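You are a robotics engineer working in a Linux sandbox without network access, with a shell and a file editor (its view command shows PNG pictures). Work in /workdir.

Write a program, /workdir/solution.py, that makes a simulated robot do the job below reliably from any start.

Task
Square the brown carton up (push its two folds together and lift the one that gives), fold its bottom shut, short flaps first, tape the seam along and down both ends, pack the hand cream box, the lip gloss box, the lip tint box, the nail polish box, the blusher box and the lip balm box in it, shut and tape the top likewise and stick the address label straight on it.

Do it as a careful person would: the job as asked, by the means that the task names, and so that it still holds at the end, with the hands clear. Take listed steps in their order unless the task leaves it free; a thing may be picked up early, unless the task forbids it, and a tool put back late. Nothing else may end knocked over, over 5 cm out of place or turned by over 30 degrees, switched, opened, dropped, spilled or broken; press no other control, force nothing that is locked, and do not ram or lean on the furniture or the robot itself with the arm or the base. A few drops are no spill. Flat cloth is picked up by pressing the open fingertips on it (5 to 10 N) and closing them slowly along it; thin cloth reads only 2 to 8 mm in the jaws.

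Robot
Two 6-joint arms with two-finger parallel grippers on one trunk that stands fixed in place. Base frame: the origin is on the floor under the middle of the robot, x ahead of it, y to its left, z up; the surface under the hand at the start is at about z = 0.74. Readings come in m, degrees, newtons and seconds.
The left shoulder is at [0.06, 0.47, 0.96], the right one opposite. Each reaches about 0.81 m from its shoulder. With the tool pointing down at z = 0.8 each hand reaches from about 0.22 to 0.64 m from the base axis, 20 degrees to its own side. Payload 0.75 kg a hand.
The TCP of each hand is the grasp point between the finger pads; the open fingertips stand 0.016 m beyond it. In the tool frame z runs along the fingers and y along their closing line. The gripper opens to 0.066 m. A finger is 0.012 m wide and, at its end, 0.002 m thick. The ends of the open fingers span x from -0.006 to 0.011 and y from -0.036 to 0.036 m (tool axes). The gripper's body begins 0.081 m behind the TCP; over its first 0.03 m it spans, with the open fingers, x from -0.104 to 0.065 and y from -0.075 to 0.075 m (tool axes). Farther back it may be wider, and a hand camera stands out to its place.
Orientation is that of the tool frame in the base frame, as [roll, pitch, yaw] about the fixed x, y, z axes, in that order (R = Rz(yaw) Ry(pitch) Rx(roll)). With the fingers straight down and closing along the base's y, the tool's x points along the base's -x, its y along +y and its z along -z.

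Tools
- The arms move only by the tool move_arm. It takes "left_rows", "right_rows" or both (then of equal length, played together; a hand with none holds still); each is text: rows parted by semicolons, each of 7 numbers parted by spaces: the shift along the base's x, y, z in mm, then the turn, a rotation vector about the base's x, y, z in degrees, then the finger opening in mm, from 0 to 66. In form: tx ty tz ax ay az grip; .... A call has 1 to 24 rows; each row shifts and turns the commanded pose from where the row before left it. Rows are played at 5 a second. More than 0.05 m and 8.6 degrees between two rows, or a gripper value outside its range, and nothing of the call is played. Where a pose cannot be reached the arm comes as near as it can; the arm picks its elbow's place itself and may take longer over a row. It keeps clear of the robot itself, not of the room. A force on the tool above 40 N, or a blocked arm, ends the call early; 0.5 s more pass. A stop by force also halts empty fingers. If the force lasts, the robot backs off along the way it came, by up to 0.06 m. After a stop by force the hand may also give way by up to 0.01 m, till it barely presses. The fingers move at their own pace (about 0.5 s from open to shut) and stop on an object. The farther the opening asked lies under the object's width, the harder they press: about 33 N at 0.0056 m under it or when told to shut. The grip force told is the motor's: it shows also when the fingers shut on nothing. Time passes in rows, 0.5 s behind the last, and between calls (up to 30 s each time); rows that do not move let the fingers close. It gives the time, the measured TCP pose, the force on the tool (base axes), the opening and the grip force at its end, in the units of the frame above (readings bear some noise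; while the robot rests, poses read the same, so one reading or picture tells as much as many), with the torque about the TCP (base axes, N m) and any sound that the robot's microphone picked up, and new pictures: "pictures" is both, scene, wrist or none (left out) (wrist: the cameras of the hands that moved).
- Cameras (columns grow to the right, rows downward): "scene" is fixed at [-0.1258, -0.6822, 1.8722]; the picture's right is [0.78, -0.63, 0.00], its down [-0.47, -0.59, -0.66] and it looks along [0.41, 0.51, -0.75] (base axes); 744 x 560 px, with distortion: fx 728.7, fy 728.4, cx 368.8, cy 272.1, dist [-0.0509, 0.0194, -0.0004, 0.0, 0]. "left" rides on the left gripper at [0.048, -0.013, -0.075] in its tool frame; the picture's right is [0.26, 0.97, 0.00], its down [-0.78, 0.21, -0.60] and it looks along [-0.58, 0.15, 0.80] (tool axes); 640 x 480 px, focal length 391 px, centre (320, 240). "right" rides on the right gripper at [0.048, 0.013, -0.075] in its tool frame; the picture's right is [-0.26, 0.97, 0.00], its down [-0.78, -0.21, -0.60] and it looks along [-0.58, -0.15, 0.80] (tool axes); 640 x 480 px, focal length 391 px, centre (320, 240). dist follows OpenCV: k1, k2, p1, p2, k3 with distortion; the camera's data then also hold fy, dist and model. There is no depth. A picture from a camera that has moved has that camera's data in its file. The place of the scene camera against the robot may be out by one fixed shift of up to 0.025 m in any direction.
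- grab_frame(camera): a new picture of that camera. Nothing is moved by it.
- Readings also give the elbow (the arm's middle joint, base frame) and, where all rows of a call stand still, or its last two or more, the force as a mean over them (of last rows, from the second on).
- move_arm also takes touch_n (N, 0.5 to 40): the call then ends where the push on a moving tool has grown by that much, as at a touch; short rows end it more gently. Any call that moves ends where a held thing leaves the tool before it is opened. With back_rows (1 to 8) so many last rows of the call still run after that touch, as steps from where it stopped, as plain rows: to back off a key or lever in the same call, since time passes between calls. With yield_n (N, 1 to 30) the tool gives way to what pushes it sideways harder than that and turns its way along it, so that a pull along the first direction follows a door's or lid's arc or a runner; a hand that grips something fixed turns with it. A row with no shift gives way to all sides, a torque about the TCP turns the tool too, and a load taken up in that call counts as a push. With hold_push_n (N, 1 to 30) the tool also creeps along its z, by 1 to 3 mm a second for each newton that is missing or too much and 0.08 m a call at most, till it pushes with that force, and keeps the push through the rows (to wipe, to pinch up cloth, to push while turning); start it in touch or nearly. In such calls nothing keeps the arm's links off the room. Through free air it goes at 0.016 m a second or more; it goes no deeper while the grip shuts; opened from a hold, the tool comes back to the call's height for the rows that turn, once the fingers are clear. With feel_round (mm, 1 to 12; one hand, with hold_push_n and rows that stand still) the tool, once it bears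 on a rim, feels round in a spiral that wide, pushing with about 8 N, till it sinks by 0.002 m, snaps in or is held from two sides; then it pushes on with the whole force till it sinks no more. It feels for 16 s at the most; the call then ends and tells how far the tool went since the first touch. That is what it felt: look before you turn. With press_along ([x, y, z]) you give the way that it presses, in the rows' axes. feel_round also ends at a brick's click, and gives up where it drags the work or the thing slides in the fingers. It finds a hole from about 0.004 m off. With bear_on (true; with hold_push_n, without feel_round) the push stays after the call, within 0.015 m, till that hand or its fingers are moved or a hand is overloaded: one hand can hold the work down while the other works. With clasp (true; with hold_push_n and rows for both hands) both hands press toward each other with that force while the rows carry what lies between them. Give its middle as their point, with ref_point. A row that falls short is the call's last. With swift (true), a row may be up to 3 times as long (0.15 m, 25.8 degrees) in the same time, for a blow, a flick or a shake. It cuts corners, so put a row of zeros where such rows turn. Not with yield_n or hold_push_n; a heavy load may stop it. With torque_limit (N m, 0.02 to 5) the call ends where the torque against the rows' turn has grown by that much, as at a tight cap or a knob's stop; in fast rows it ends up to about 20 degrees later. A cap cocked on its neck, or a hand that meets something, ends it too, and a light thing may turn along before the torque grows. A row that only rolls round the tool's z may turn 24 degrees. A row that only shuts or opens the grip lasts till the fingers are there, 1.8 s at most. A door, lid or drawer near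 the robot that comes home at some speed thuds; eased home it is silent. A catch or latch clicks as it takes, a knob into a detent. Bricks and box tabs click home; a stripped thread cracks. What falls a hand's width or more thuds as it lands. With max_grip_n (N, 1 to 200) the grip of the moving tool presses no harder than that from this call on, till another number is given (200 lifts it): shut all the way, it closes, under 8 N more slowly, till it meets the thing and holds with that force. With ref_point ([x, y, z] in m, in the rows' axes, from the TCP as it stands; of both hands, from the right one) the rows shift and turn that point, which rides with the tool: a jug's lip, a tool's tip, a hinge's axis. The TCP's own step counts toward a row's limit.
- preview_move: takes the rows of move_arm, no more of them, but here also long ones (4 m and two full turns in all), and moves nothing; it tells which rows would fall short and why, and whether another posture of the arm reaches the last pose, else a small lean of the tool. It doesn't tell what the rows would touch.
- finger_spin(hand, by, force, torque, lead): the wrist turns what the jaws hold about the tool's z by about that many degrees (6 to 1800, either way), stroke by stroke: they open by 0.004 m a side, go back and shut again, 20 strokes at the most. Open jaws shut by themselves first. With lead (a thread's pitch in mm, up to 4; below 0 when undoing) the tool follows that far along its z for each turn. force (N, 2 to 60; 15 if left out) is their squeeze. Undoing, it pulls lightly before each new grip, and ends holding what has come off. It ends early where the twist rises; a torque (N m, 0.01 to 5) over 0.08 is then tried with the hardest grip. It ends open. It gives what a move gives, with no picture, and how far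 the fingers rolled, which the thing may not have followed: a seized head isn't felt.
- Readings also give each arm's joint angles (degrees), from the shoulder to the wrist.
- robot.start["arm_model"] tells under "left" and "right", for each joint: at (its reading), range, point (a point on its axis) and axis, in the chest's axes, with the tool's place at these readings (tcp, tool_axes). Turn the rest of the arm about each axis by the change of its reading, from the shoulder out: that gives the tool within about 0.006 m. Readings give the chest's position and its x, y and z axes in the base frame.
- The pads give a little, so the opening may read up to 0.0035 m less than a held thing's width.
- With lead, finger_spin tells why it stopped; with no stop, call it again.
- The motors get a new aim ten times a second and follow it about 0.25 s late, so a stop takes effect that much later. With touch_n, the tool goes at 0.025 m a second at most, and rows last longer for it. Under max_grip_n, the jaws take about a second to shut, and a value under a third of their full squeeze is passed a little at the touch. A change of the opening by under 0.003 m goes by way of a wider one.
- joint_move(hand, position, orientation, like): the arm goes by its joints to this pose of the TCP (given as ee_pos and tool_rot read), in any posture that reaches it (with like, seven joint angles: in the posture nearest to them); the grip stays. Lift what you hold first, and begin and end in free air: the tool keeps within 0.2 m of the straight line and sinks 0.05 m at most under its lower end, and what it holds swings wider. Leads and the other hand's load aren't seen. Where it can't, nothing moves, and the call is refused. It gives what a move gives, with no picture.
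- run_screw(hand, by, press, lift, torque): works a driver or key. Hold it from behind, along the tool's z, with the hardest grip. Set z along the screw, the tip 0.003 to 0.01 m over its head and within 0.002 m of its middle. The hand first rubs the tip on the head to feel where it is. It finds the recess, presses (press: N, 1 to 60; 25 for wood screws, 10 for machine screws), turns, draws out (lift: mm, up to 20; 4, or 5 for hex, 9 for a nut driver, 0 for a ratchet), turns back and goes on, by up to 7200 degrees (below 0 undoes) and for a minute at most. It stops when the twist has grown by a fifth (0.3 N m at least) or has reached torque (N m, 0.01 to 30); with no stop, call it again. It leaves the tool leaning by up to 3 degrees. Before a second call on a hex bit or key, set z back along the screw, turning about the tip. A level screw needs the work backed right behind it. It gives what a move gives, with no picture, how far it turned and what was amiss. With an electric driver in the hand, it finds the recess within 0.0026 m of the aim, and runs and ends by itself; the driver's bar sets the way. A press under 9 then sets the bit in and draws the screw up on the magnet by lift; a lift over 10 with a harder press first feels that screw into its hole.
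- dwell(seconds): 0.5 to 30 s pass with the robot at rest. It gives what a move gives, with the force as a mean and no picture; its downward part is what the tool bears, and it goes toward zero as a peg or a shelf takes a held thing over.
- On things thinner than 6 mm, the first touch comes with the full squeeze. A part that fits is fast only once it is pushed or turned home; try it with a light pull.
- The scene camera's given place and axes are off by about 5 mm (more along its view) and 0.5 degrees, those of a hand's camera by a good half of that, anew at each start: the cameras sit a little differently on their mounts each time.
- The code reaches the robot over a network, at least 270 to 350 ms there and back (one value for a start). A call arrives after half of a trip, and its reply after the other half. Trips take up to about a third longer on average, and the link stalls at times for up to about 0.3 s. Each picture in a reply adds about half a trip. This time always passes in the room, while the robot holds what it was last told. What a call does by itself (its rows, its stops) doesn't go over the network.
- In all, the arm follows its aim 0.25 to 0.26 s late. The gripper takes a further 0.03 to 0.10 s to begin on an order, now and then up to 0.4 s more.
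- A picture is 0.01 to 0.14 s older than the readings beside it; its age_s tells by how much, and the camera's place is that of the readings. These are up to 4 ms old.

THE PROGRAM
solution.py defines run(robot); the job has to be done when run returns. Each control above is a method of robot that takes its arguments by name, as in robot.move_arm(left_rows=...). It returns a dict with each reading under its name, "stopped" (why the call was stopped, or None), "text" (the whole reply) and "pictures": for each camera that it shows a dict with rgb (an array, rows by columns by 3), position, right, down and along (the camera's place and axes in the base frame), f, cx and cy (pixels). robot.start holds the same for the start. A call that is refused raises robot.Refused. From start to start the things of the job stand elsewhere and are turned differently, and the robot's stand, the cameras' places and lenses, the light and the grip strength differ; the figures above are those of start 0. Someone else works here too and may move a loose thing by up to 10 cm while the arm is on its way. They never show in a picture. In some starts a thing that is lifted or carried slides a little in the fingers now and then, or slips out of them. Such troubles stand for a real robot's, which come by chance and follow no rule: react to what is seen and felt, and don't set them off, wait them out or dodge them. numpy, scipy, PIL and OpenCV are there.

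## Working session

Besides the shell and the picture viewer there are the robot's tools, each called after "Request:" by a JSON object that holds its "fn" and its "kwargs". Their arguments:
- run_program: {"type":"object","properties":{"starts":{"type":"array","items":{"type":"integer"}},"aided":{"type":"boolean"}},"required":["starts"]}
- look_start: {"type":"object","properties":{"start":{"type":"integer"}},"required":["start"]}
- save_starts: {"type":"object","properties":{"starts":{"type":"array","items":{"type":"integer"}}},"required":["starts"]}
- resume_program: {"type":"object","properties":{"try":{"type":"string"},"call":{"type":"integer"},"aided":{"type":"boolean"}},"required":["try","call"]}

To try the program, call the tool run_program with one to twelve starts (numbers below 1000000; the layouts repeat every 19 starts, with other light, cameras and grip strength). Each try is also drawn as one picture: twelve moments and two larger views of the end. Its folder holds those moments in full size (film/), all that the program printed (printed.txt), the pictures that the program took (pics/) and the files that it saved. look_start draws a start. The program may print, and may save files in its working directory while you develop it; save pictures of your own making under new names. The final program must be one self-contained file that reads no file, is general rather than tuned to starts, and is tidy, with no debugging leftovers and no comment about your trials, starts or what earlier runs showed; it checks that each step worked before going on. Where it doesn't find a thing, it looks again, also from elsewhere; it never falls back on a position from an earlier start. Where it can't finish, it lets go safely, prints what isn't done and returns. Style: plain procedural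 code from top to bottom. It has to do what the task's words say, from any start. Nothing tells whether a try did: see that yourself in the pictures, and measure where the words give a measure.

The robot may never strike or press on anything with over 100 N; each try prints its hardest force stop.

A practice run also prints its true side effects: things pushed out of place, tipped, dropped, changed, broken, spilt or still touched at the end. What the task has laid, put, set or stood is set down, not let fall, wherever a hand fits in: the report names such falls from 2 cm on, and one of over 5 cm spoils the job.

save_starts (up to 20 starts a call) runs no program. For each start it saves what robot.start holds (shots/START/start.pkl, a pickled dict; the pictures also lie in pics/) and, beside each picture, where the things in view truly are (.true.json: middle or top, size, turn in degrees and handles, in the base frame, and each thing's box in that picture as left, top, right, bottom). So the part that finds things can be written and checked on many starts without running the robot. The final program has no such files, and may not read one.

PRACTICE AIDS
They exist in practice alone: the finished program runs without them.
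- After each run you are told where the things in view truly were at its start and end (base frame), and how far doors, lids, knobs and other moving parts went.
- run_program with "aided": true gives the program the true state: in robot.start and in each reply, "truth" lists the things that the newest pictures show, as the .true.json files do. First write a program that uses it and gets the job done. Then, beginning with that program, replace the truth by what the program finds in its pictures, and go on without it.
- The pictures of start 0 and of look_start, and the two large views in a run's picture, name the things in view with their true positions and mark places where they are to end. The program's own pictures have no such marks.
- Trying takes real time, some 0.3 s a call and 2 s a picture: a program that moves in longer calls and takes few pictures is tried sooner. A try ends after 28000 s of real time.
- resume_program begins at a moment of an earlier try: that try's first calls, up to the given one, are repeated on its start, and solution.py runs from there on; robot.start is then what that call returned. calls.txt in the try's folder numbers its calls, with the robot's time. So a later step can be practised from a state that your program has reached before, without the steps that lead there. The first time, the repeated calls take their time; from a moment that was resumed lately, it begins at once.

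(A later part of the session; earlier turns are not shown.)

```bash
cd /workdir/dev; cat a_base.py c_plan.py
```

```text
import cv2
import numpy as np
from scipy.ndimage import map_coordinates
from scipy.optimize import minimize
from scipy.spatial.transform import Rotation

TABLE = 0.74
HANDS = ("left", "right")
SIDE = {"left": 1.0, "right": -1.0}
EX, EY, EZ = np.eye(3)
rad, deg, norm = np.radians, np.degrees, np.linalg.norm

# What the program knows at the moment: last reply, commands, calibration, things.
S = {}


class Unfinished(Exception):
    """A step did not work out and cannot be made good."""


# ---------------------------------------------------------------- geometry

def vec(*v):
    return np.array(v, float)


def unit(v):
    return np.asarray(v, float) / norm(v)


def wrap(a):
    return (a + np.pi) % (2 * np.pi) - np.pi


def turn(v):
    return Rotation.from_rotvec(v).as_matrix()


def turn_of(R):
    return Rotation.from_matrix(R).as_rotvec()


def rot_y(a):
    c, s = np.cos(a), np.sin(a)
    return np.array([[c, 0, s], [0, 1, 0], [-s, 0, c]])


def rot_z(a):
    c, s = np.cos(a), np.sin(a)
    return np.array([[c, -s, 0], [s, c, 0], [0, 0, 1]])


def heading(a):
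    return vec(np.cos(a), np.sin(a), 0)


def bearing(v):
    return np.arctan2(v[1], v[0])


def tool(z, x=None, y=None):
    """Tool axes with the fingers along z and either x or y as near as may be to the one given."""
    z = unit(z)
    x = unit(np.cross(y, z)) if x is None else unit(x - z * np.dot(x, z))
    return np.column_stack([x, np.cross(z, x), z])


def shifted(pose, by):
    return pose[0] + by, pose[1]


def tip_pose(point, R, local=(0.003, 0, 0.016)):
    """The tool pose that has a point of the fingertips at the given place."""
    return point - R @ np.array(local), R


# ---------------------------------------------------------------- arm model

SHOULDER = {h: vec(0.06, 0.47 * SIDE[h], 0.96) for h in HANDS}
JOINT_SIGN = {"left": vec(-1, 1, 1, -1, 1, -1), "right": np.ones(6)}
LIMITS = rad([[-120, 120], [-80, 64], [30, 165], [-164, 164], [10, 116], [-166, 166]])
UPPER_ARM, FOREARM, HAND = vec(0.0595, 0, 0.3), 0.3, 0.1997
SAG = rad([0, 1.0, 1.15, 4.2, 3.2, 0])
FRICTION = rad([0.12, 0.53, 0.35, 0.17, 0.2, 0.18])
STIFFNESS = vec(65, 400, 340, 70, 130, 10)
TIP = 0.016


def chain(hand, q):
    """TCP, tool axes, and a point on and the direction of each joint's axis."""
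    base = rot_z(q[0])
    upper = base @ rot_y(q[1])
    fore = upper @ rot_y(q[2])
    rolled = fore @ rot_z(q[3])
    R = rolled @ rot_y(q[4]) @ rot_z(q[5])
    elbow = SHOULDER[hand] + upper @ UPPER_ARM
    wrist = elbow + FOREARM * fore[:, 2]
    points = np.array([SHOULDER[hand], SHOULDER[hand], elbow, wrist, wrist, wrist])
    axes = np.array([EZ, base[:, 1], base[:, 1], fore[:, 2], rolled[:, 1], R[:, 2]])
    return wrist + HAND * R[:, 2], R, points, axes


def fk(hand, q):
    return chain(hand, q)[:2]


def solve(hand, p, R, branch=1):
    """Joint angles that put the tool at p, R, whatever their limits, or None beyond the reach."""
    w = p - HAND * R[:, 2] - SHOULDER[hand]
    upper = norm(UPPER_ARM)
    c = (w @ w - upper ** 2 - FOREARM ** 2) / (2 * upper * FOREARM)
    if abs(c) > 1:
        return None
    bend, crook = np.arccos(c), np.arctan2(UPPER_ARM[0], UPPER_ARM[2])
    lift = np.arctan2(norm(w[:2]), w[2]) - crook
    lift -= np.arctan2(FOREARM * np.sin(bend), upper + FOREARM * c)
    M = (rot_z(bearing(w)) @ rot_y(lift + bend + crook)).T @ R
    return vec(bearing(w), lift, bend + crook, np.arctan2(branch * M[1, 2], branch * M[0, 2]),
               branch * np.arccos(np.clip(M[2, 2], -1, 1)), np.arctan2(branch * M[2, 1], -branch * M[2, 0]))


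def room_in_joints(q):
    """How far the joints are from their limits, the stretched elbow and the straight wrist."""
    return -1.0 if q is None else min((q - LIMITS[:, 0]).min(), (LIMITS[:, 1] - q).min())


def ik(hand, p, R, slack=0.0):
    q = solve(hand, p, R)
    return q if room_in_joints(q) > -slack else None


def sag(hand, q):
    """How far each joint hangs beyond its command under the arm's own weight."""
    p, R, points, axes = chain(hand, q)
    masses = ((points[2], 1.0, 2), (points[3], 1.0, 3), (p - 0.1 * R[:, 2], 0.8, 6))
    load = np.zeros(6)
    for at, mass, joints in masses:
        load[:joints] -= mass * np.cross(axes, at - points)[:joints, 2]
    return SAG * load


def give(hand, q, force):
    """How far each joint gives way when the fingertips push with a force."""
    p, R, points, axes = chain(hand, q)
    return np.cross(axes, p + TIP * R[:, 2] - points) @ force / STIFFNESS


def read_pose(hand, reply):
    R = Rotation.from_euler("xyz", reply[hand + "_tool_rot"], degrees=True).as_matrix()
    return np.array(reply[hand + "_ee_pos"], float), R


def read_joints(hand, reply):
    q = rad(np.delete(reply[hand + "_joint angles"], 2)) * JOINT_SIGN[hand]
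    finer = solve(hand, *read_pose(hand, reply), 1 if q[4] > 0 else -1)
    return finer if finer is not None and np.abs(finer - q).max() < 0.01 else q


def joints(hand):
    return read_joints(hand, S["reply"]) + S["offset"][hand]


def where(hand):
    """The tool's true pose, by the last reading and the calibration."""
    return fk(hand, joints(hand))


def aim(hand):
    """The pose the tool was last sent to."""
    return fk(hand, S["q"][hand])


def width(hand):
    return S["reply"][hand + "_width"]


def holds(hand, size):
    """Whether the fingers have stopped on a thing of this width."""
    return -0.007 < width(hand) - size < 0.004


def lag(hand):
    """How far the tool is from where it was sent."""
    return where(hand)[0] - aim(hand)[0]


# ---------------------------------------------------------------- motion

def call(name, **arguments):
    """Call a control. Readings that its reply lacks are kept from the one before."""
    S["reply"] = {**S["reply"], "pictures": {}, "heard": "", **getattr(S["robot"], name)(**arguments)}
    S["heard"] += " %s" % S["reply"]["heard"] if S["reply"]["heard"] else ""
    return S["reply"]


def command_pose(hand, q):
    """The command that brings the joints to q in spite of offset, sag and friction."""
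    drag = np.clip(S["drag"][hand] + (q - S["q"][hand]) / rad(0.25), -1, 1)
    S["drag"][hand], S["q"][hand] = drag, q
    extra = FRICTION * drag + give(hand, q, S["push"][hand]) - sag(hand, q)
    return fk(hand, q - S["offset"][hand] + extra)


def row_text(hand, q, grip):
    (p0, R0), (p1, R1) = S["command"][hand], command_pose(hand, q)
    shift, swing = p1 - p0, turn_of(R1 @ R0.T)
    shift *= min(1, 0.0495 / max(norm(shift), 1e-9))
    swing *= min(1, rad(8.5) / max(norm(swing), 1e-9))
    S["command"][hand], S["grip"][hand] = (p0 + shift, turn(swing) @ R0), grip
    return " ".join("%.3f" % v for v in (*shift * 1000, *deg(swing), grip * 1000))


def take_stop(hands):
    """After a stop the robot's command is near the measured pose."""
    for h in hands:
        S["command"][h], S["q"][h], S["drag"][h] = read_pose(h, S["reply"]), joints(h), np.zeros(6)
    S["unsure"] = set(HANDS)


def trim(hand):
    """In free air, what the tool is off its aim tells where the robot's command truly stands."""
    share = 1.0 if hand in S["unsure"] else 0.5
    S["unsure"].discard(hand)
    (p0, R0), (p1, R1), (p, R) = aim(hand), where(hand), S["command"][hand]
    S["command"][hand] = p + share * (p1 - p0), turn(share * turn_of(R1 @ R0.T)) @ R


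def play(tracks, pictures=None, **options):
    """Play a list of (joints, opening) for each hand. False if the robot stopped on the way."""
    count = max(len(t) for t in tracks.values())
    for start in range(0, count, 24):
        span = range(start, min(start + 24, count))
        rows = {h + "_rows": ";".join(row_text(h, *t[min(k, len(t) - 1)]) for k in span)
                for h, t in tracks.items()}
        if pictures and span[-1] == count - 1:
            rows["pictures"] = pictures
        reply = call("move_arm", **rows, **options)
        if reply["stopped"] or "out of reach" in reply["text"]:
            take_stop(tracks)
            return False
    return True


def between(a, b, t):
    return a[0] + (b[0] - a[0]) * t, turn(turn_of(b[1] @ a[1].T) * t) @ a[1]


def rows_needed(a, b, speed):
    angle = deg(norm(turn_of(b[1] @ a[1].T)))
    return int(np.ceil(max(norm(b[0] - a[0]) / (speed * 0.2), angle / min(7.0, speed * 60), 1)))


def track_through(hand, poses, slack=0.0):
    """Joint angles along the poses, or None if they do not follow each other within the limits."""
    track = []
    for p, R in poses:
        q = ik(hand, p, R, slack)
        if q is None or (track and np.abs(q - track[-1]).max() > 1.0):
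            return None
        track.append(q)
    return track


def move(paths, speed=0.1, grip=None, rest=0, **options):
    """Move the hands in step, in straight lines through their lists of poses."""
    last = {h: aim(h) for h in paths}
    poses = {h: [] for h in paths}
    for k in range(max(len(p) for p in paths.values())):
        goal = {h: p[min(k, len(p) - 1)] for h, p in paths.items()}
        count = max(rows_needed(last[h], goal[h], speed) for h in paths)
        for h in paths:
            poses[h] += [between(last[h], goal[h], (i + 1) / count) for i in range(count)]
        last = goal
    tracks = {}
    for h in paths:
        track = track_through(h, [aim(h)] + poses[h] + poses[h][-1:] * rest, rad(5))
        if track is None:
            raise Unfinished("the %s hand cannot reach %s" % (h, np.round(last[h][0], 2)))
        opening = (grip or {}).get(h, S["grip"][h])
        tracks[h] = [(q, opening) for q in track[1:]]
    return play(tracks, **options)


def set_grip(hand, opening, rest=2, **options):
    return play({hand: [(S["q"][hand], opening)] * (1 + rest)}, **options)


def relax():
    S["push"] = {h: np.zeros(3) for h in HANDS}


def joint_line(hand, q0, q1, step=0.04):
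    count = max(1, int(np.abs(q1 - q0).max() / rad(14)))
    for _ in range(60):
        track = [q0 + (q1 - q0) * k / count for k in range(count + 1)]
        poses = [fk(hand, q) for q in track]
        if all(norm(b[0] - a[0]) < step and norm(turn_of(b[1] @ a[1].T)) < rad(7.3)
               for a, b in zip(poses, poses[1:])):
            break
        count += 1 + count // 10
    return track[1:]


def joint_track(hand, stations):
    track = [S["q"][hand]]
    for q in stations:
        track += joint_line(hand, track[-1], q)
    return track[1:]


def swing(goals, grip=None, rest=0, **options):
    """Move the hands by their joints, in straight lines through their lists of postures."""
    tracks = {h: joint_track(h, stations) + stations[-1:] * rest for h, stations in goals.items()}
    return play({h: [(q, (grip or {}).get(h, S["grip"][h])) for q in t] for h, t in tracks.items()}, **options)


def jump(hand, q):
    """Let the robot find its own way to a posture; this also makes its command known."""
    before = {key: S[key][hand] for key in ("q", "drag")}
    p, R = command_pose(hand, q)
    try:
        call("joint_move", hand=hand, position=p.tolist(),
             orientation=Rotation.from_matrix(R).as_euler("xyz", degrees=True).tolist(),
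             like=np.insert(deg(q * JOINT_SIGN[hand]), 2, 0).tolist())
    except S["robot"].Refused:
        S["q"][hand], S["drag"][hand] = before["q"], before["drag"]
        return False
    S["command"][hand] = p, R
    S["unsure"].discard(hand)
    if S["reply"]["stopped"]:
        take_stop([hand])
    return not S["reply"]["stopped"]


def begin(robot):
    S.clear()
    S.update(robot=robot, reply=robot.start, heard="", command={}, q={}, drag={},
             grip={h: 0.066 for h in HANDS}, offset={h: np.zeros(6) for h in HANDS},
             push={h: np.zeros(3) for h in HANDS},
             things={}, goods={}, source={}, fingers={}, held={h: np.zeros((0, 4)) for h in HANDS},
             mount={c: np.zeros(6) for c in HANDS + ("scene",)})
    take_stop(HANDS)



# ---------------------------------------------------------------- keeping clear

# Balls (x, y, z, radius) that cover a finger, and the rest of the hand, in tool axes.
FINGER_BALLS = np.array([[3, 2, 11, 6], [2, 5, -4, 10], [0, 9, -24, 16], [0, 11, -50, 24]]) / 1000
HAND_BALLS = np.array([[0, y, -94, 22] for y in (-58, -29, 0, 29, 58)]
                      + [[50, 0, -90, 18], [28, 0, -95, 20], [-97, 0, -115, 30], [-60, 0, -112, 24],
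                         [-8, 0, -125, 34], [-8, 0, -162, 34], [0, 0, -200, 36]]) / 1000
DOWN = tool(-EZ, x=-EX)
LIFTS = ((0.05, 0), (0, 0.05), (0.1, 0), (0.07, 0.07), (0.15, 0))


def block(centre, yaw, half):
    """An upright box, in the form that boards() gives."""
    return np.array([centre], float), rot_z(yaw).T[None], np.array([half], float)


def joined(boxes):
    return tuple(np.concatenate(part) for part in zip(*boxes))


FURNITURE = joined([block((0.5, 0, TABLE - 0.5), 0, (1, 2, 0.5)), block((-0.3, 0, 0.33), 0, (0.5, 2, 0.5)),
                    block((0, 0, 1.9), 0, (2, 2, 0.5)),
                    (np.array([[0.80, 0, 0.85]]), rot_y(rad(20)).T[None], np.array([[0.12, 0.45, 0.25]]))])


def balls_of(hand, q, opening=None, fingers=True):
    """Balls that cover the arm, the hand and what it holds."""
    p, R, points, _ = chain(hand, q)
    gap = vec(0, (S["grip"][hand] if opening is None else opening) / 2, 0, 0)
    local = [HAND_BALLS]
    if fingers:
        local += [FINGER_BALLS + gap, (FINGER_BALLS + gap) * (1, -1, 1, 1), S["held"][hand]]
    local = np.vstack(local)
    forearm = np.linspace(points[3], points[2], 7)[1:]
    return np.vstack([np.column_stack([p + local[:, :3] @ R.T, local[:, 3]]),
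                      np.column_stack([forearm, np.full(6, 0.036)])])


def surroundings(leave_out=()):
    """Boxes for the furniture and for all things whose place is known."""
    things = dict(S["things"], **({"carton": box_boards(S["box"])} if "box" in S else {}))
    return joined([FURNITURE] + [boxes for name, boxes in things.items() if name not in leave_out])


def gap_to_boxes(balls, boxes):
    centres, axes, halves = boxes
    beyond = np.abs((balls[None, :, :3] - centres[:, None]) @ axes.transpose(0, 2, 1)) - halves[:, None]
    return (norm(np.maximum(beyond, 0), axis=2) + np.minimum(beyond.max(2), 0) - balls[:, 3]).min()


def gap_between(a, b):
    return (norm(a[:, None, :3] - b[None, :, :3], axis=2) - a[:, 3:] - b[:, 3]).min()


def other_hand(hand):
    return HANDS[hand == "left"]


def finer(poses, step=0.03):
    """The poses, with more between them."""
    result = poses[:1]
    for a, b in zip(poses, poses[1:]):
        count = rows_needed(a, b, step * 5)
        result += [between(a, b, (k + 1) / count) for k in range(count)]
    return result


def merit(paths, opening=None, leave_out=(), step=0.03):
    """How much room the joints and the hands' bodies have along paths; below 0 they won't do."""
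    boxes, worst, swept = surroundings(leave_out), np.inf, {}
    for h, path in paths.items():
        track = track_through(h, finer(path, step))
        if track is None:
            return -1.0
        worst = min(worst, 0.1 * min(room_in_joints(q) for q in track),
                    *(gap_to_boxes(balls_of(h, q, fingers=False), boxes) for q in track))
        swept[h] = [balls_of(h, ik(h, *pose), opening) for pose in path]
    if len(paths) == 2:
        worst = min(worst, *(gap_between(a, b) for a, b in zip(swept["left"], swept["right"])))
    return worst


def best_of(candidates, enough=0.02, **options):
    """Of several sets of paths, the first with enough room, or else the one with the most."""
    best = (0.0, None)
    for paths in candidates:
        best = max(best, (merit(paths, **options), paths), key=lambda item: item[0])
        if best[0] >= enough:
            break
    if best[1] is None:
        raise Unfinished("the hands have no room for their next move")
    return best[1]


def way_to(hand, goal, beside, opening, apart, margin=0.02):
    """Postures to go through to reach a goal, clear of the things and of the other arm's balls."""
    boxes, start = surroundings(), S["q"][hand]

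    def gap(q):
        balls = balls_of(hand, q, opening)
        return min(gap_to_boxes(balls, boxes), gap_between(balls, beside) - apart)

    def length(a, b):
        return np.abs((b - a) * (0.6, 0.5, 0.4, 0.2, 0.22, 0.13)).sum()

    def free(a, b):
        for t in np.linspace(0, 1, int(length(a, b) / 0.025) + 3)[1:-1]:
            q = a + (b - a) * t
            if gap(q) < min(margin, *(g - 0.004 + 0.05 * length(q, end) for end, g in ends)):
                return False
        return True

    def raised(q):
        p, R = fk(hand, q)
        return [r for r in (ik(hand, p + up * EZ - back * R[:, 2], R) for up, back in LIFTS) if r is not None]

    def shortened(way):
        k = next(k for k in range(len(way) - 1, 0, -1) if k == 1 or free(way[0], way[k]))
        return way[k:] if k == len(way) - 1 else way[k:k + 1] + shortened(way[k:])

    ends = [(start, gap(start)), (goal, gap(goal))]
    if free(start, goal):
        return [goal]
    random = np.random.default_rng(0)
    trees, hints = ([[start]], [[goal]]), (raised(start), raised(goal))
    for attempt in range(600):
        own = attempt % 2
        if hints[own]:
            q = hints[own].pop(0)
        else:
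            q = start + (goal - start) * random.uniform() + rad([0, -25, -5, 0, 0, 0]) * random.uniform(0, 2)
            q = np.clip(q + random.normal(size=6) * (0.2 + attempt / 500), *LIMITS.T)
        if gap(q) > margin:
            branch, rest = (min(trees[k], key=lambda way: length(way[-1], q)) for k in (own, 1 - own))
            if free(branch[-1], q):
                trees[own].append(branch + [q])
                if free(q, rest[-1]):
                    return shortened((branch + [q] + rest[::-1])[::1 - 2 * own])
    return None


def ways_to(goals, wide, apart):
    """Free ways for the hands to their goals, in an order in which they can go one by one."""
    for order in (list(goals), list(goals)[::-1])[:len(goals)]:
        at, ways = dict(S["q"]), {}
        for h in order:
            o = other_hand(h)
            ways[h], at[h] = way_to(h, goals[h], balls_of(o, at[o], wide[o]), wide[h], apart), goals[h]
        if all(way is not None for way in ways.values()):
            return ways
    return None


def in_step(ways, wide):
    """Whether both hands can go their ways at the same time."""
    tracks = {h: joint_track(h, ways[h]) for h in ways}
    return len(ways) == 2 and all(
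        gap_between(*(balls_of(h, t[min(k, len(t) - 1)], wide[h]) for h, t in tracks.items())) > 0.03
        for k in range(max(map(len, tracks.values()))))


def rise(hand, by=0.05):
    """Lift a hand straight up, if it can."""
    goal = shifted(aim(hand), by * EZ)
    if track_through(hand, finer([aim(hand), goal]), rad(4)) is not None:
        move({hand: [goal]}, 0.08)


def let_go(hand, opening=0.066, up=0.07):
    """Open the fingers and lift the empty hand."""
    S["push"][hand], S["held"][hand] = np.zeros(3), np.zeros((0, 4))
    S["source"].pop(hand, None)
    set_grip(hand, opening)
    rise(hand, up)


def travel(goals, grip=None, **options):
    """Take one hand or both to postures through free air. After a stop they rise and go again, farther apart."""
    grip = {h: (grip or {}).get(h, S["grip"][h]) for h in goals}
    wide = {h: max(S["grip"][h], grip.get(h, 0)) for h in HANDS}
    for attempt in range(4):
        ways = ways_to(goals, wide, 0.02 + 0.015 * attempt)
        if ways is not None:
            for part in [ways] if attempt == 0 and in_step(ways, wide) else [{h: ways[h]} for h in ways]:
                if not swing(part, grip, rest=1, **options):
                    break
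                for h in part:
                    trim(h)
            else:
                return
        for h in goals:
            rise(h)
    raise Unfinished("there is no free way for the hands")


def enter(paths, grip=None, **options):
    """Take the hands to the first poses of their paths."""
    goals = {h: ik(h, *path[0], rad(3)) for h, path in paths.items()}
    if any(q is None for q in goals.values()):
        raise Unfinished("a place is out of reach")
    travel(goals, grip, **options)


def parked(hand):
    return ik(hand, vec(0.30, 0.50 * SIDE[hand], 1.06), DOWN)


def park(*hands):
    travel({h: parked(h) for h in hands})


def viewing_posture(hand, eye, target, beside):
    """A posture in which the hand's camera sees the target, from as near to eye as the arm has room."""
    boxes = surroundings()
    for back in (0, 0.03, 0.06, 0.1, 0.15):
        place = eye + back * unit(SHOULDER[hand] + 0.15 * EZ - eye)
        options = []
        for roll in rad(np.arange(0, 360, 20)):
            axes = tool(target - place, y=heading(bearing(place - SHOULDER[hand])) + 0.5 * EZ) @ rot_z(roll)
            R = axes @ turn(-0.15 * EX) @ CAMERA_AXES[hand].T
            q = ik(hand, place - R @ CAMERA_AT[hand], R, -0.06)
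            if q is not None:
                balls = balls_of(hand, q, 0.066)
                if min(gap_to_boxes(balls, boxes), gap_between(balls, beside) - 0.025) > 0.025:
                    options.append(q)
        if options:
            return min(options, key=lambda q: np.abs(q - S["q"][hand]).sum() + abs(q[3]))
    return parked(hand)


def look(views):
    """Pictures by the hands' cameras, each from an eye toward a target."""
    at = {h: parked(h) if h in views else S["q"][h] for h in HANDS}
    for h, (eye, target) in views.items():
        at[h] = viewing_posture(h, eye, target, balls_of(other_hand(h), at[other_hand(h)], 0.066))
    travel({h: at[h] for h in views}, {h: 0.066 for h in views}, pictures="wrist")
    taken = {h: snap(h) for h in sorted(views, key=lambda h: h not in S["reply"]["pictures"])}
    return [taken[h] for h in views]
```

```bash
cd /workdir/dev; cat h_square.py f_see.py; cat z14.py z12.py
```

```text
# ---------------------------------------------------------------- squaring the carton

def room_for(points, radius=0.0):
    """How far points on the table are from the trays, the card and the robot's stand."""
    balls = np.column_stack([points[:, :2], np.full(len(points), TABLE + 0.006), np.full(len(points), radius)])
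    flat = [(c * (1, 1, 0) + (TABLE + 0.006) * EZ, a, h + EZ) for c, a, h in S["things"].values()]
    return min(gap_to_boxes(balls, joined(flat)), points[:, 0].min() - 0.2)


def rim(middle, yaw, half):
    """Points round a rectangle on the table."""
    grid = [(a, b) for a in np.linspace(-1, 1, 7) for b in np.linspace(-1, 1, 7) if max(abs(a), abs(b)) == 1]
    return middle[:2] + (np.array(grid) * half) @ rot_z(yaw)[:2, :2].T


def flat_middle(place):
    return vec(*place[:2], TABLE) + 0.07 * heading(place[2])


def flat_room(middle, yaw, folds=True):
    """The room that the flat carton, and the fingers at its folds, have."""
    room = min(room_for(rim(middle, yaw, (0.17, 0.12))), 0.015)
    if folds:
        fingers = np.vstack([rim(middle + s * heading(yaw), yaw, (0.001, 0.022)) for s in (-0.197, 0.197)])
        roll = norm((middle + 0.17 * heading(yaw) - S["gun"][0] - S["gun"][1] @ ROLL)[:2]) - 0.105
        room = min(room, room_for(fingers), roll)
    return room


def drag_flat(middle, yaw):
    """Press on the flat carton with both hands and slide it to a place."""
    start, angle = flat_middle(S["flat"]), wrap(yaw - S["flat"][2])
    count = 1 + int(abs(angle) / rad(16))
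    candidates = []
    for first in rad(90) - angle / 2 + rad([0, -15, 15, -30, 30]):
        reach = 0.135 if abs(np.cos(first - S["flat"][2])) > 0.7 else 0.095
        candidates.append({})
        for h in HANDS:
            R = tool(-EZ - 0.3 * SIDE[h] * EY, x=-SIDE[h] * EY)
            way = [tip_pose(start + t * (middle - start) + SIDE[h] * reach * heading(first + t * angle) + 0.007 * EZ, R)
                   for t in np.linspace(0, 1, count + 1)]
            candidates[-1][h] = [shifted(way[0], 0.04 * EZ)] + way + [shifted(way[-1], 0.06 * EZ)]
    paths = best_of(candidates, opening=0.0, leave_out=("carton",))
    enter(paths, {h: 0.0 for h in HANDS})
    for k in range(1, count + 2):
        S["push"] = {h: -4.5 * EZ + (k > 1) * 2.5 * unit(paths[h][k][0] - paths[h][k - 1][0]) for h in HANDS}
        move({h: [paths[h][k]] for h in HANDS}, 0.06, rest=1 if k in (1, count + 1) else 0)
    relax()
    move({h: paths[h][-1:] for h in HANDS}, 0.08)
    S["flat"] = vec(*(middle - 0.07 * heading(yaw))[:2], yaw)


def lay_flat_out():
    """Slide the flat carton to where it has room, with the fold that gives on the right."""
    spots = [vec(x, y, TABLE) for x in (0.39, 0.41, 0.43, 0.45) for y in np.arange(-0.15, 0.12, 0.004)]

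    def worth(middle, yaw):
        return flat_room(middle, yaw) - 0.03 * norm(middle[:2] - (0.43, 0)) - 0.02 * abs(wrap(yaw + np.pi / 2))

    goal = max(((p, rad(yaw)) for p in spots for yaw in (-100, -95, -90, -85, -80)), key=lambda place: worth(*place))
    for _ in range(6):
        now = flat_middle(S["flat"]), S["flat"][2]
        if worth(*now) > worth(*goal) - 0.007 and norm(now[0] - goal[0]) < 0.03 and abs(wrap(now[1] - goal[1])) < rad(12):
            return
        angle = wrap(goal[1] - now[1])
        if abs(angle) > rad(55):
            yaw = now[1] + angle / 2
            drag_flat(max(spots, key=lambda p: flat_room(p, yaw, False) - 0.03 * norm(p - goal[0])), yaw)
        else:
            drag_flat(*goal)
        see_flat()


def fold_hands(height):
    """For each hand at its fold: its axes, the fingertip's corner that pushes, and that corner's height.

    The carton only opens if it is pushed near its hinges. The right one is off the table,
    so the right hand is rolled until one finger on the table holds the other at that height."""
    X, hands = heading(S["flat"][2]), {}
    for h, tilt, slew, rolls in (("left", 15, 0, [0]), ("right", 10, 10, np.arange(-20, 0, 0.2))):
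        toward = X * SIDE[h]
        upright = tool(toward * np.sin(rad(tilt)) - EZ * np.cos(rad(tilt)), x=toward)
        toe = vec(0.0095, 0.013 * (h == "right"), TIP)
        options = [rot_z(rad(slew)) @ turn(toward * rad(roll)) @ upright for roll in rolls]
        heights = [R[2] @ (toe - (-0.002, -toe[1], TIP)) for R in options]
        k = np.abs(np.array(heights) - height).argmin()
        hands[h] = options[k], toe, heights[k]
    return hands


def at_folds(hands, angle, gap=0.0, lift=0.0):
    """Both hands' poses at the folds, when the right wall stands at an angle. They lean back as it grows.

    For the last degrees the left fold is lifted, or its wall would meet the hand's camera."""
    X, origin = heading(S["flat"][2]), vec(*S["flat"][:2], TABLE + lift)
    c, s, rise = np.cos(rad(angle)), np.sin(rad(angle)), 0.002 * max(0, angle - 62)
    places = {"left": -X * (np.sqrt(LONG ** 2 - rise ** 2) - LONG / 2 + gap + BOARD * s) + rise * EZ,
              "right": X * (LONG / 2 + SHORT * c + gap) + EZ * SHORT * (s - np.sin(rad(2)))}
    leans = {"left": rad(angle - 2) / 10 + 3.5 * rise, "right": -rad(angle - 2) / 4}
    return {h: [tip_pose(origin + places[h] + EZ * up, turn(np.cross(X, EZ) * leans[h]) @ R, toe)]
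            for h, (R, toe, up) in hands.items()}


def toes(hands):
    return {h: where(h)[0] + where(h)[1] @ toe for h, (_, toe, _) in hands.items()}


def raise_fold(height, strength, first):
    """Push the two folds together and lift the right one until the walls stand. Returns the angle they got to."""
    X, hands = heading(S["flat"][2]), fold_hands(height)
    enter(at_folds(hands, first, 0.006, 0.05), {h: 0.022 for h in HANDS})
    move(at_folds(hands, first, 0.006, 0.015), 0.06, rest=1)
    for h in HANDS:
        trim(h)
    S["push"] = {"left": -3 * EZ, "right": -3 * EZ * (first < 4)}
    move(at_folds(hands, first, 0.005, -0.001), 0.02, rest=1)
    steps = [(7, 12), (7, strength), (13, strength - 1), (20, 11.5), (28, 10), (37, 8), (49, 6.5), (62, 5.5), (70, 5.5), (78, 6), (86, 6)]
    steps = [(first, 5), (first, min(12, 12.5 - first / 5))] + [step for step in steps if step[0] > first]
    for angle, force in steps:
        down = 2 if angle < 4 else angle / 30
        S["push"] = {"left": force * X + (down if angle > 62 else -3) * EZ, "right": -force * X - down * EZ}
        held = move(at_folds(hands, angle), 0.03, rest=angle < 15)
        span = toes(hands)["right"] - toes(hands)["left"]
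        excess = norm(span - X * (LONG + BOARD * np.sin(rad(angle)))) - SHORT if angle <= 62 else 0.0
        if not (held and -0.02 < excess < 0.011):
            if excess > 0:
                S["push"] = {"left": 5 * X - 3 * EZ, "right": -5 * X}
                move(at_folds(hands, first), 0.04)
            relax()
            move(at_folds(hands, first, 0.008, 0.07), 0.06)
            return angle
    call("dwell", seconds=5)
    for angle, force in ((74, 4), (62, 2), (54, 1)):
        S["push"] = {"left": force * X, "right": -force * X - force / 2 * EZ}
        move(at_folds(hands, angle), 0.05)
    S["flat"][:2] = (toes(hands)["left"] + X * (LONG / 2 + BOARD))[:2]
    relax()
    move(at_folds(hands, 48, 0.008, 0.003), 0.05)
    move(at_folds(hands, 48, 0.02, 0.05), 0.08)
    return steps[-1][0]


def lying_open(place, shear):
    """The carton lying where the flat one did, with its walls raised by an angle."""
    up = heading(place[2]) * np.cos(shear) + EZ * np.sin(shear)
    return dict(at=vec(*place[:2], TABLE + BOARD) + up * SHORT / 2, R=rot_z(place[2]), shear=shear, flaps=np.zeros(8))


def flat_place(box):
    """The place of the wall that the open carton lies on."""
    return vec(*box_boards(box)[0][0, :2], bearing(box["R"][:, 0]))


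def sheared(box, shear):
    return dict(box, shear=shear)


def pinch_path(states, hand, offset, lean, flip):
    """A hand's way down on a long flap of the standing carton, along with it, and off it again."""
    flap = max(upper_flaps(states[0])[1], key=lambda k: hinge(states[0], k)[0][1] * SIDE[hand])
    side = long_axis(states[0]) * SIDE[hand]
    R = tool(-EZ * np.cos(lean) - side * np.sin(lean), x=flip * side)
    way = [tip_pose(on_flap(s, flap, 0, FLAP - 0.024, 0) + side * offset, R) for s in states]
    return [shifted(way[0], 0.05 * EZ + 0.02 * side)] + way + [shifted(way[-1], 0.05 * EZ + 0.02 * side)]


def set_creases():
    """Pinch both long flaps of the standing carton and shear it well past square, so that it stays square."""
    box = S["box"]
    lifted = resting(box, 0.004)
    angles = [*np.linspace(deg(box["shear"]), 138, 6)[1:], 122, 106]
    states = [box] + [sheared(lifted, rad(a)) for a in angles] + [sheared(box, rad(91))]
    paths = best_of(({h: pinch_path(states, h, offset, rad(lean), flip) for h in HANDS}
                     for offset in (0.06, 0.07) for lean in (35, 42, 28) for flip in (1, -1)), leave_out=("carton",), opening=0.0)
    enter(paths, {h: 0.05 for h in HANDS})
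    move({h: paths[h][1:2] for h in HANDS}, 0.05, rest=1)
    play({h: [(S["q"][h], 0.0)] * 3 for h in HANDS})
    for k, state in enumerate(states[1:]):
        strain = np.clip((state["shear"] - (box["shear"] if k < 5 else rad(92))) / rad(44), 0, 1)
        pull = unit(paths["right"][k + 2][0] - paths["left"][k + 2][0])
        S["push"] = {h: 4.5 * strain * SIDE[h] * pull for h in HANDS}
        move({h: [paths[h][k + 2]] for h in HANDS}, 0.05)
        if k == 4:
            call("dwell", seconds=4)
    relax()
    play({h: [(S["q"][h], 0.04)] * 3 for h in HANDS})
    move({h: paths[h][-1:] for h in HANDS}, 0.06)
    S["box"] = sheared(box, rad(92))


def bench():
    """The place between the trays where the carton stands to be folded and packed."""
    places = [vec(0.385, y, TABLE) for y in np.arange(-0.04, 0.08, 0.005)]
    return max(places, key=lambda p: min(room_for(rim(p, np.pi / 2, OUTER[[0, 2]])), 0.075)
               + min(room_for(rim(p, np.pi / 2, OUTER[[0, 2]])), 0.02) - 0.7 * abs(p[1] - 0.025))


def open_flat_carton():
    """Raise the walls until the carton lies there as a leaning tube."""
    first = 2
    for height, strength in ((0.0073, 15), (0.0065, 17), (0.0078, 18), (0.006, 19), (0.007, 19), (0.0082, 19), (0.0065, 19)):
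        if first == 2:
            lay_flat_out()
        reached = raise_fold(height, strength, first)
        if max(reached - 44, first) > 6:
            S["box"] = lying_open(S["flat"], rad(max(reached - 36, first)))
            see_box(shears=(-40, -32, -24, -16, -8, 0, 8))
            if S["box"]["shear"] > rad(34):
                return
            S["flat"], first = flat_place(S["box"]), deg(S.pop("box")["shear"])
        if first < 6:
            first = 2
            see_flat()
    raise Unfinished("the fold does not give")


def stand_on_bench():
    """Stand the lying carton on its far end."""
    for _ in range(3):
        lying = S["box"]
        stand_up(bench(), rad(90))
        open_end = range(4, 8) if S["box"]["R"][2, 1] > 0 else range(4)
        see_box(open_end, (-6, 0, 6) if lying["shear"] < rad(80) else (0,), [lying])
        if standing(S["box"]):
            return
    raise Unfinished("the carton does not stand")


def square_carton():
    open_flat_carton()
    stand_on_bench()
    for _ in range(3):
        set_creases()
        see_box(range(4), (-30, -20, -12, -6, 0, 6))
        if S["box"]["shear"] > rad(86):
            return
    if S["box"]["shear"] < rad(80):
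        raise Unfinished("the carton does not stay square")


# ---------------------------------------------------------------- looking at the carton

def both_views(target, height=0.27):
    """Pictures of a place by both hands, each from its own side."""
    return look({h: (target + vec(-0.08, 0.17 * SIDE[h], height), target) for h in HANDS})


def see_flat():
    """Measure the flat carton's place anew."""
    shots = both_views(flat_middle(S["flat"]))
    place, _ = max((search_flat(s, camera(s), S["flat"], 0.16) for s in shots), key=lambda found: found[1])
    for reach in (10, 6, 3):
        matches = [flat_matches(s, camera(s), flat_carton(*place), reach) for s in shots]
        place = least_squares(lambda x: np.concatenate([misfit(camera(s), flat_carton(*x), m) * 3 / reach
                                                        for s, m in zip(shots, matches)]), place, np.ones(3), steps=2)
    S["flat"] = place


def posed(box, x):
    """The carton at (x, y), turned about the vertical and sheared."""
    return dict(box, at=vec(x[0], x[1], box["at"][2] + (np.sin(x[3]) - np.sin(box["shear"])) * SHORT / 2 * box["R"][2, 2]),
                R=rot_z(x[2]) @ box["R"], shear=x[3])


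def fit_flaps(shots, box, flaps):
    """The carton with some of its flaps at the angles that the pictures show."""
    for flap in flaps:
        def score(angle):
            trial = box_boards(dict(box, flaps=np.where(np.arange(8) == flap, angle, box["flaps"])))
            points, along, _ = box_shape(tuple(part[4 + flap:5 + flap] for part in trial), 0.006)
            return edge_score(shots, (points, along, trial), 2)[0] - 0.04 * abs(angle - box["flaps"][flap])

        box = dict(box, flaps=np.where(np.arange(8) == flap, max(rad(np.arange(-90, 103, 3)), key=score), box["flaps"]))
    return box


def fit_box(shots, box, reach, turns, shears, flaps):
    """The carton's pose in some pictures, searched for round a guess, and how well it fits."""
    def model(x):
        return box_shape(box_boards(posed(box, x)))

    steps = (0.001, 0.001, 0.01, 0.01 * (len(shears) > 1))
    starts = [vec(*box["at"][:2], a, shear) for a in rad(turns) for shear in box["shear"] + rad(shears) if shear > 0]
    _, x = best_fit(shots, model, scan(shots, model, starts, grid(reach, 0.007), 5), steps)
    box = fit_flaps(shots, posed(box, x), flaps)
    score, x = refine(shots, model, vec(*x[:2], 0, x[3]), steps)
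    return score, posed(box, x)


def see_box(flaps=(), shears=(0,), others=()):
    """Measure the carton's pose anew, and the angles of some flaps. It may have come to other poses than expected."""
    guesses, target = [S["box"], *others], S["box"]["at"]
    for least, height in ((0.34, 0.29), (0.3, 0.33), (0.24, 0.26)):
        shots = both_views(target, height)
        fits = [fit_box(shots, S["box"], 0.035, np.arange(-12, 13, 4), shears, flaps)]
        if fits[0][0] < 0.45:
            fits += [fit_box(shots, box, 0.14, np.arange(-45, 46, 5), shears, flaps) for box in guesses]
        score, box = max(fits, key=lambda fit: fit[0])
        centred = norm(box["at"] - target) < 0.07
        if score > least:
            S["box"], target = box, box["at"]
            if centred:
                return
    raise Unfinished("the carton is not to be seen")
from z12 import *
for k in (8,10,9):
  ld(k,'s1'); g=dict(S['goods']); th=dict(S['things'])
  print(k,[ints(a*1000) for a,_ in g.values()],ints(th['goods tray'][0][0]*1000),deg(bearing(th['goods tray'][1][0,0])))
  for x,y in ((0.385,-0.04),(0.385,-0.02),(0.385,0),(0.365,-0.04),(0.365,-0.02)):
    S['things']=dict(th); S['box']=dict(at=vec(x,y,0.79),R=np.column_stack([-EY,EZ,np.cross(-EY,EZ)]),shear=np.pi/2,flaps=rad([90]*4+[-70]*4)); o=[]
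    for name in GOODS:
        best=max(((min(merit({'left':w}) for w in packing_ways(name,rad(t),f)),t,f) for t in (0,7,14,21,28) for f in (1,-1)))
        o.append('%.3f/%d'%best[:2]); del S['things'][name]
    S['things']=dict(th); print('  ',x,y,'room %.3f'%room_for(rim(S['box']['at'],np.pi/2,OUTER[[0,2]])),o)
import pickle,glob,os,sys
G=globals(); exec(open('/workdir/solution.py').read()); import builtins; print=say=builtins.print
def ld(k,name='end'): S.clear(); S.update(pickle.load(open('/tmp/mock%d/ck_%s.pkl'%(k,name),'rb'))[1])
steps=[(20, 0.056, 30), (45, 0.052, 30), (70, 0.048, 30), (92, 0.044, 30)]
def parts(paths,opening=0.0):
    boxes=surroundings(('carton',)); out=[]
    for h,path in paths.items():
        tr=track_through(h,finer(path))
        if tr is None:
            qs=[solve(h,*p) for p in path]; out.append(h[0]+' NONE '+str([None if q is None else ints(deg(q)) for q in qs if room_in_joints(q)<0][:1]))
        else: out.append('%s j%.3f b%.3f'%(h[0],0.1*min(room_in_joints(q) for q in tr),min(gap_to_boxes(balls_of(h,q,fingers=False),boxes) for q in tr)))
    return out
if __name__=='__main__':
  ld(4); print(boxtxt(S['box']))
  for seam in (140,145,150,155,160):
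    box=S['box']=placed(S['box'],vec(0.385,-0.006,0),rad(seam)); pair=upper_flaps(box)[1]; st_=lead_in(pair,30)+steps
    for order in (pair,pair[::-1]):
        fl=dict(zip(HANDS,order))
        if hinge(box, fl["left"])[0][1] > hinge(box, fl["right"])[0][1] - 0.1:
          for sl in (0,15,-15,30,-30):
            p={h:flap_path(box,fl[h],h,st_,1,rad(sl)) for h in HANDS}; print(seam,order,sl,'%.3f'%merit(p,0.0,('carton',)),parts(p))
```

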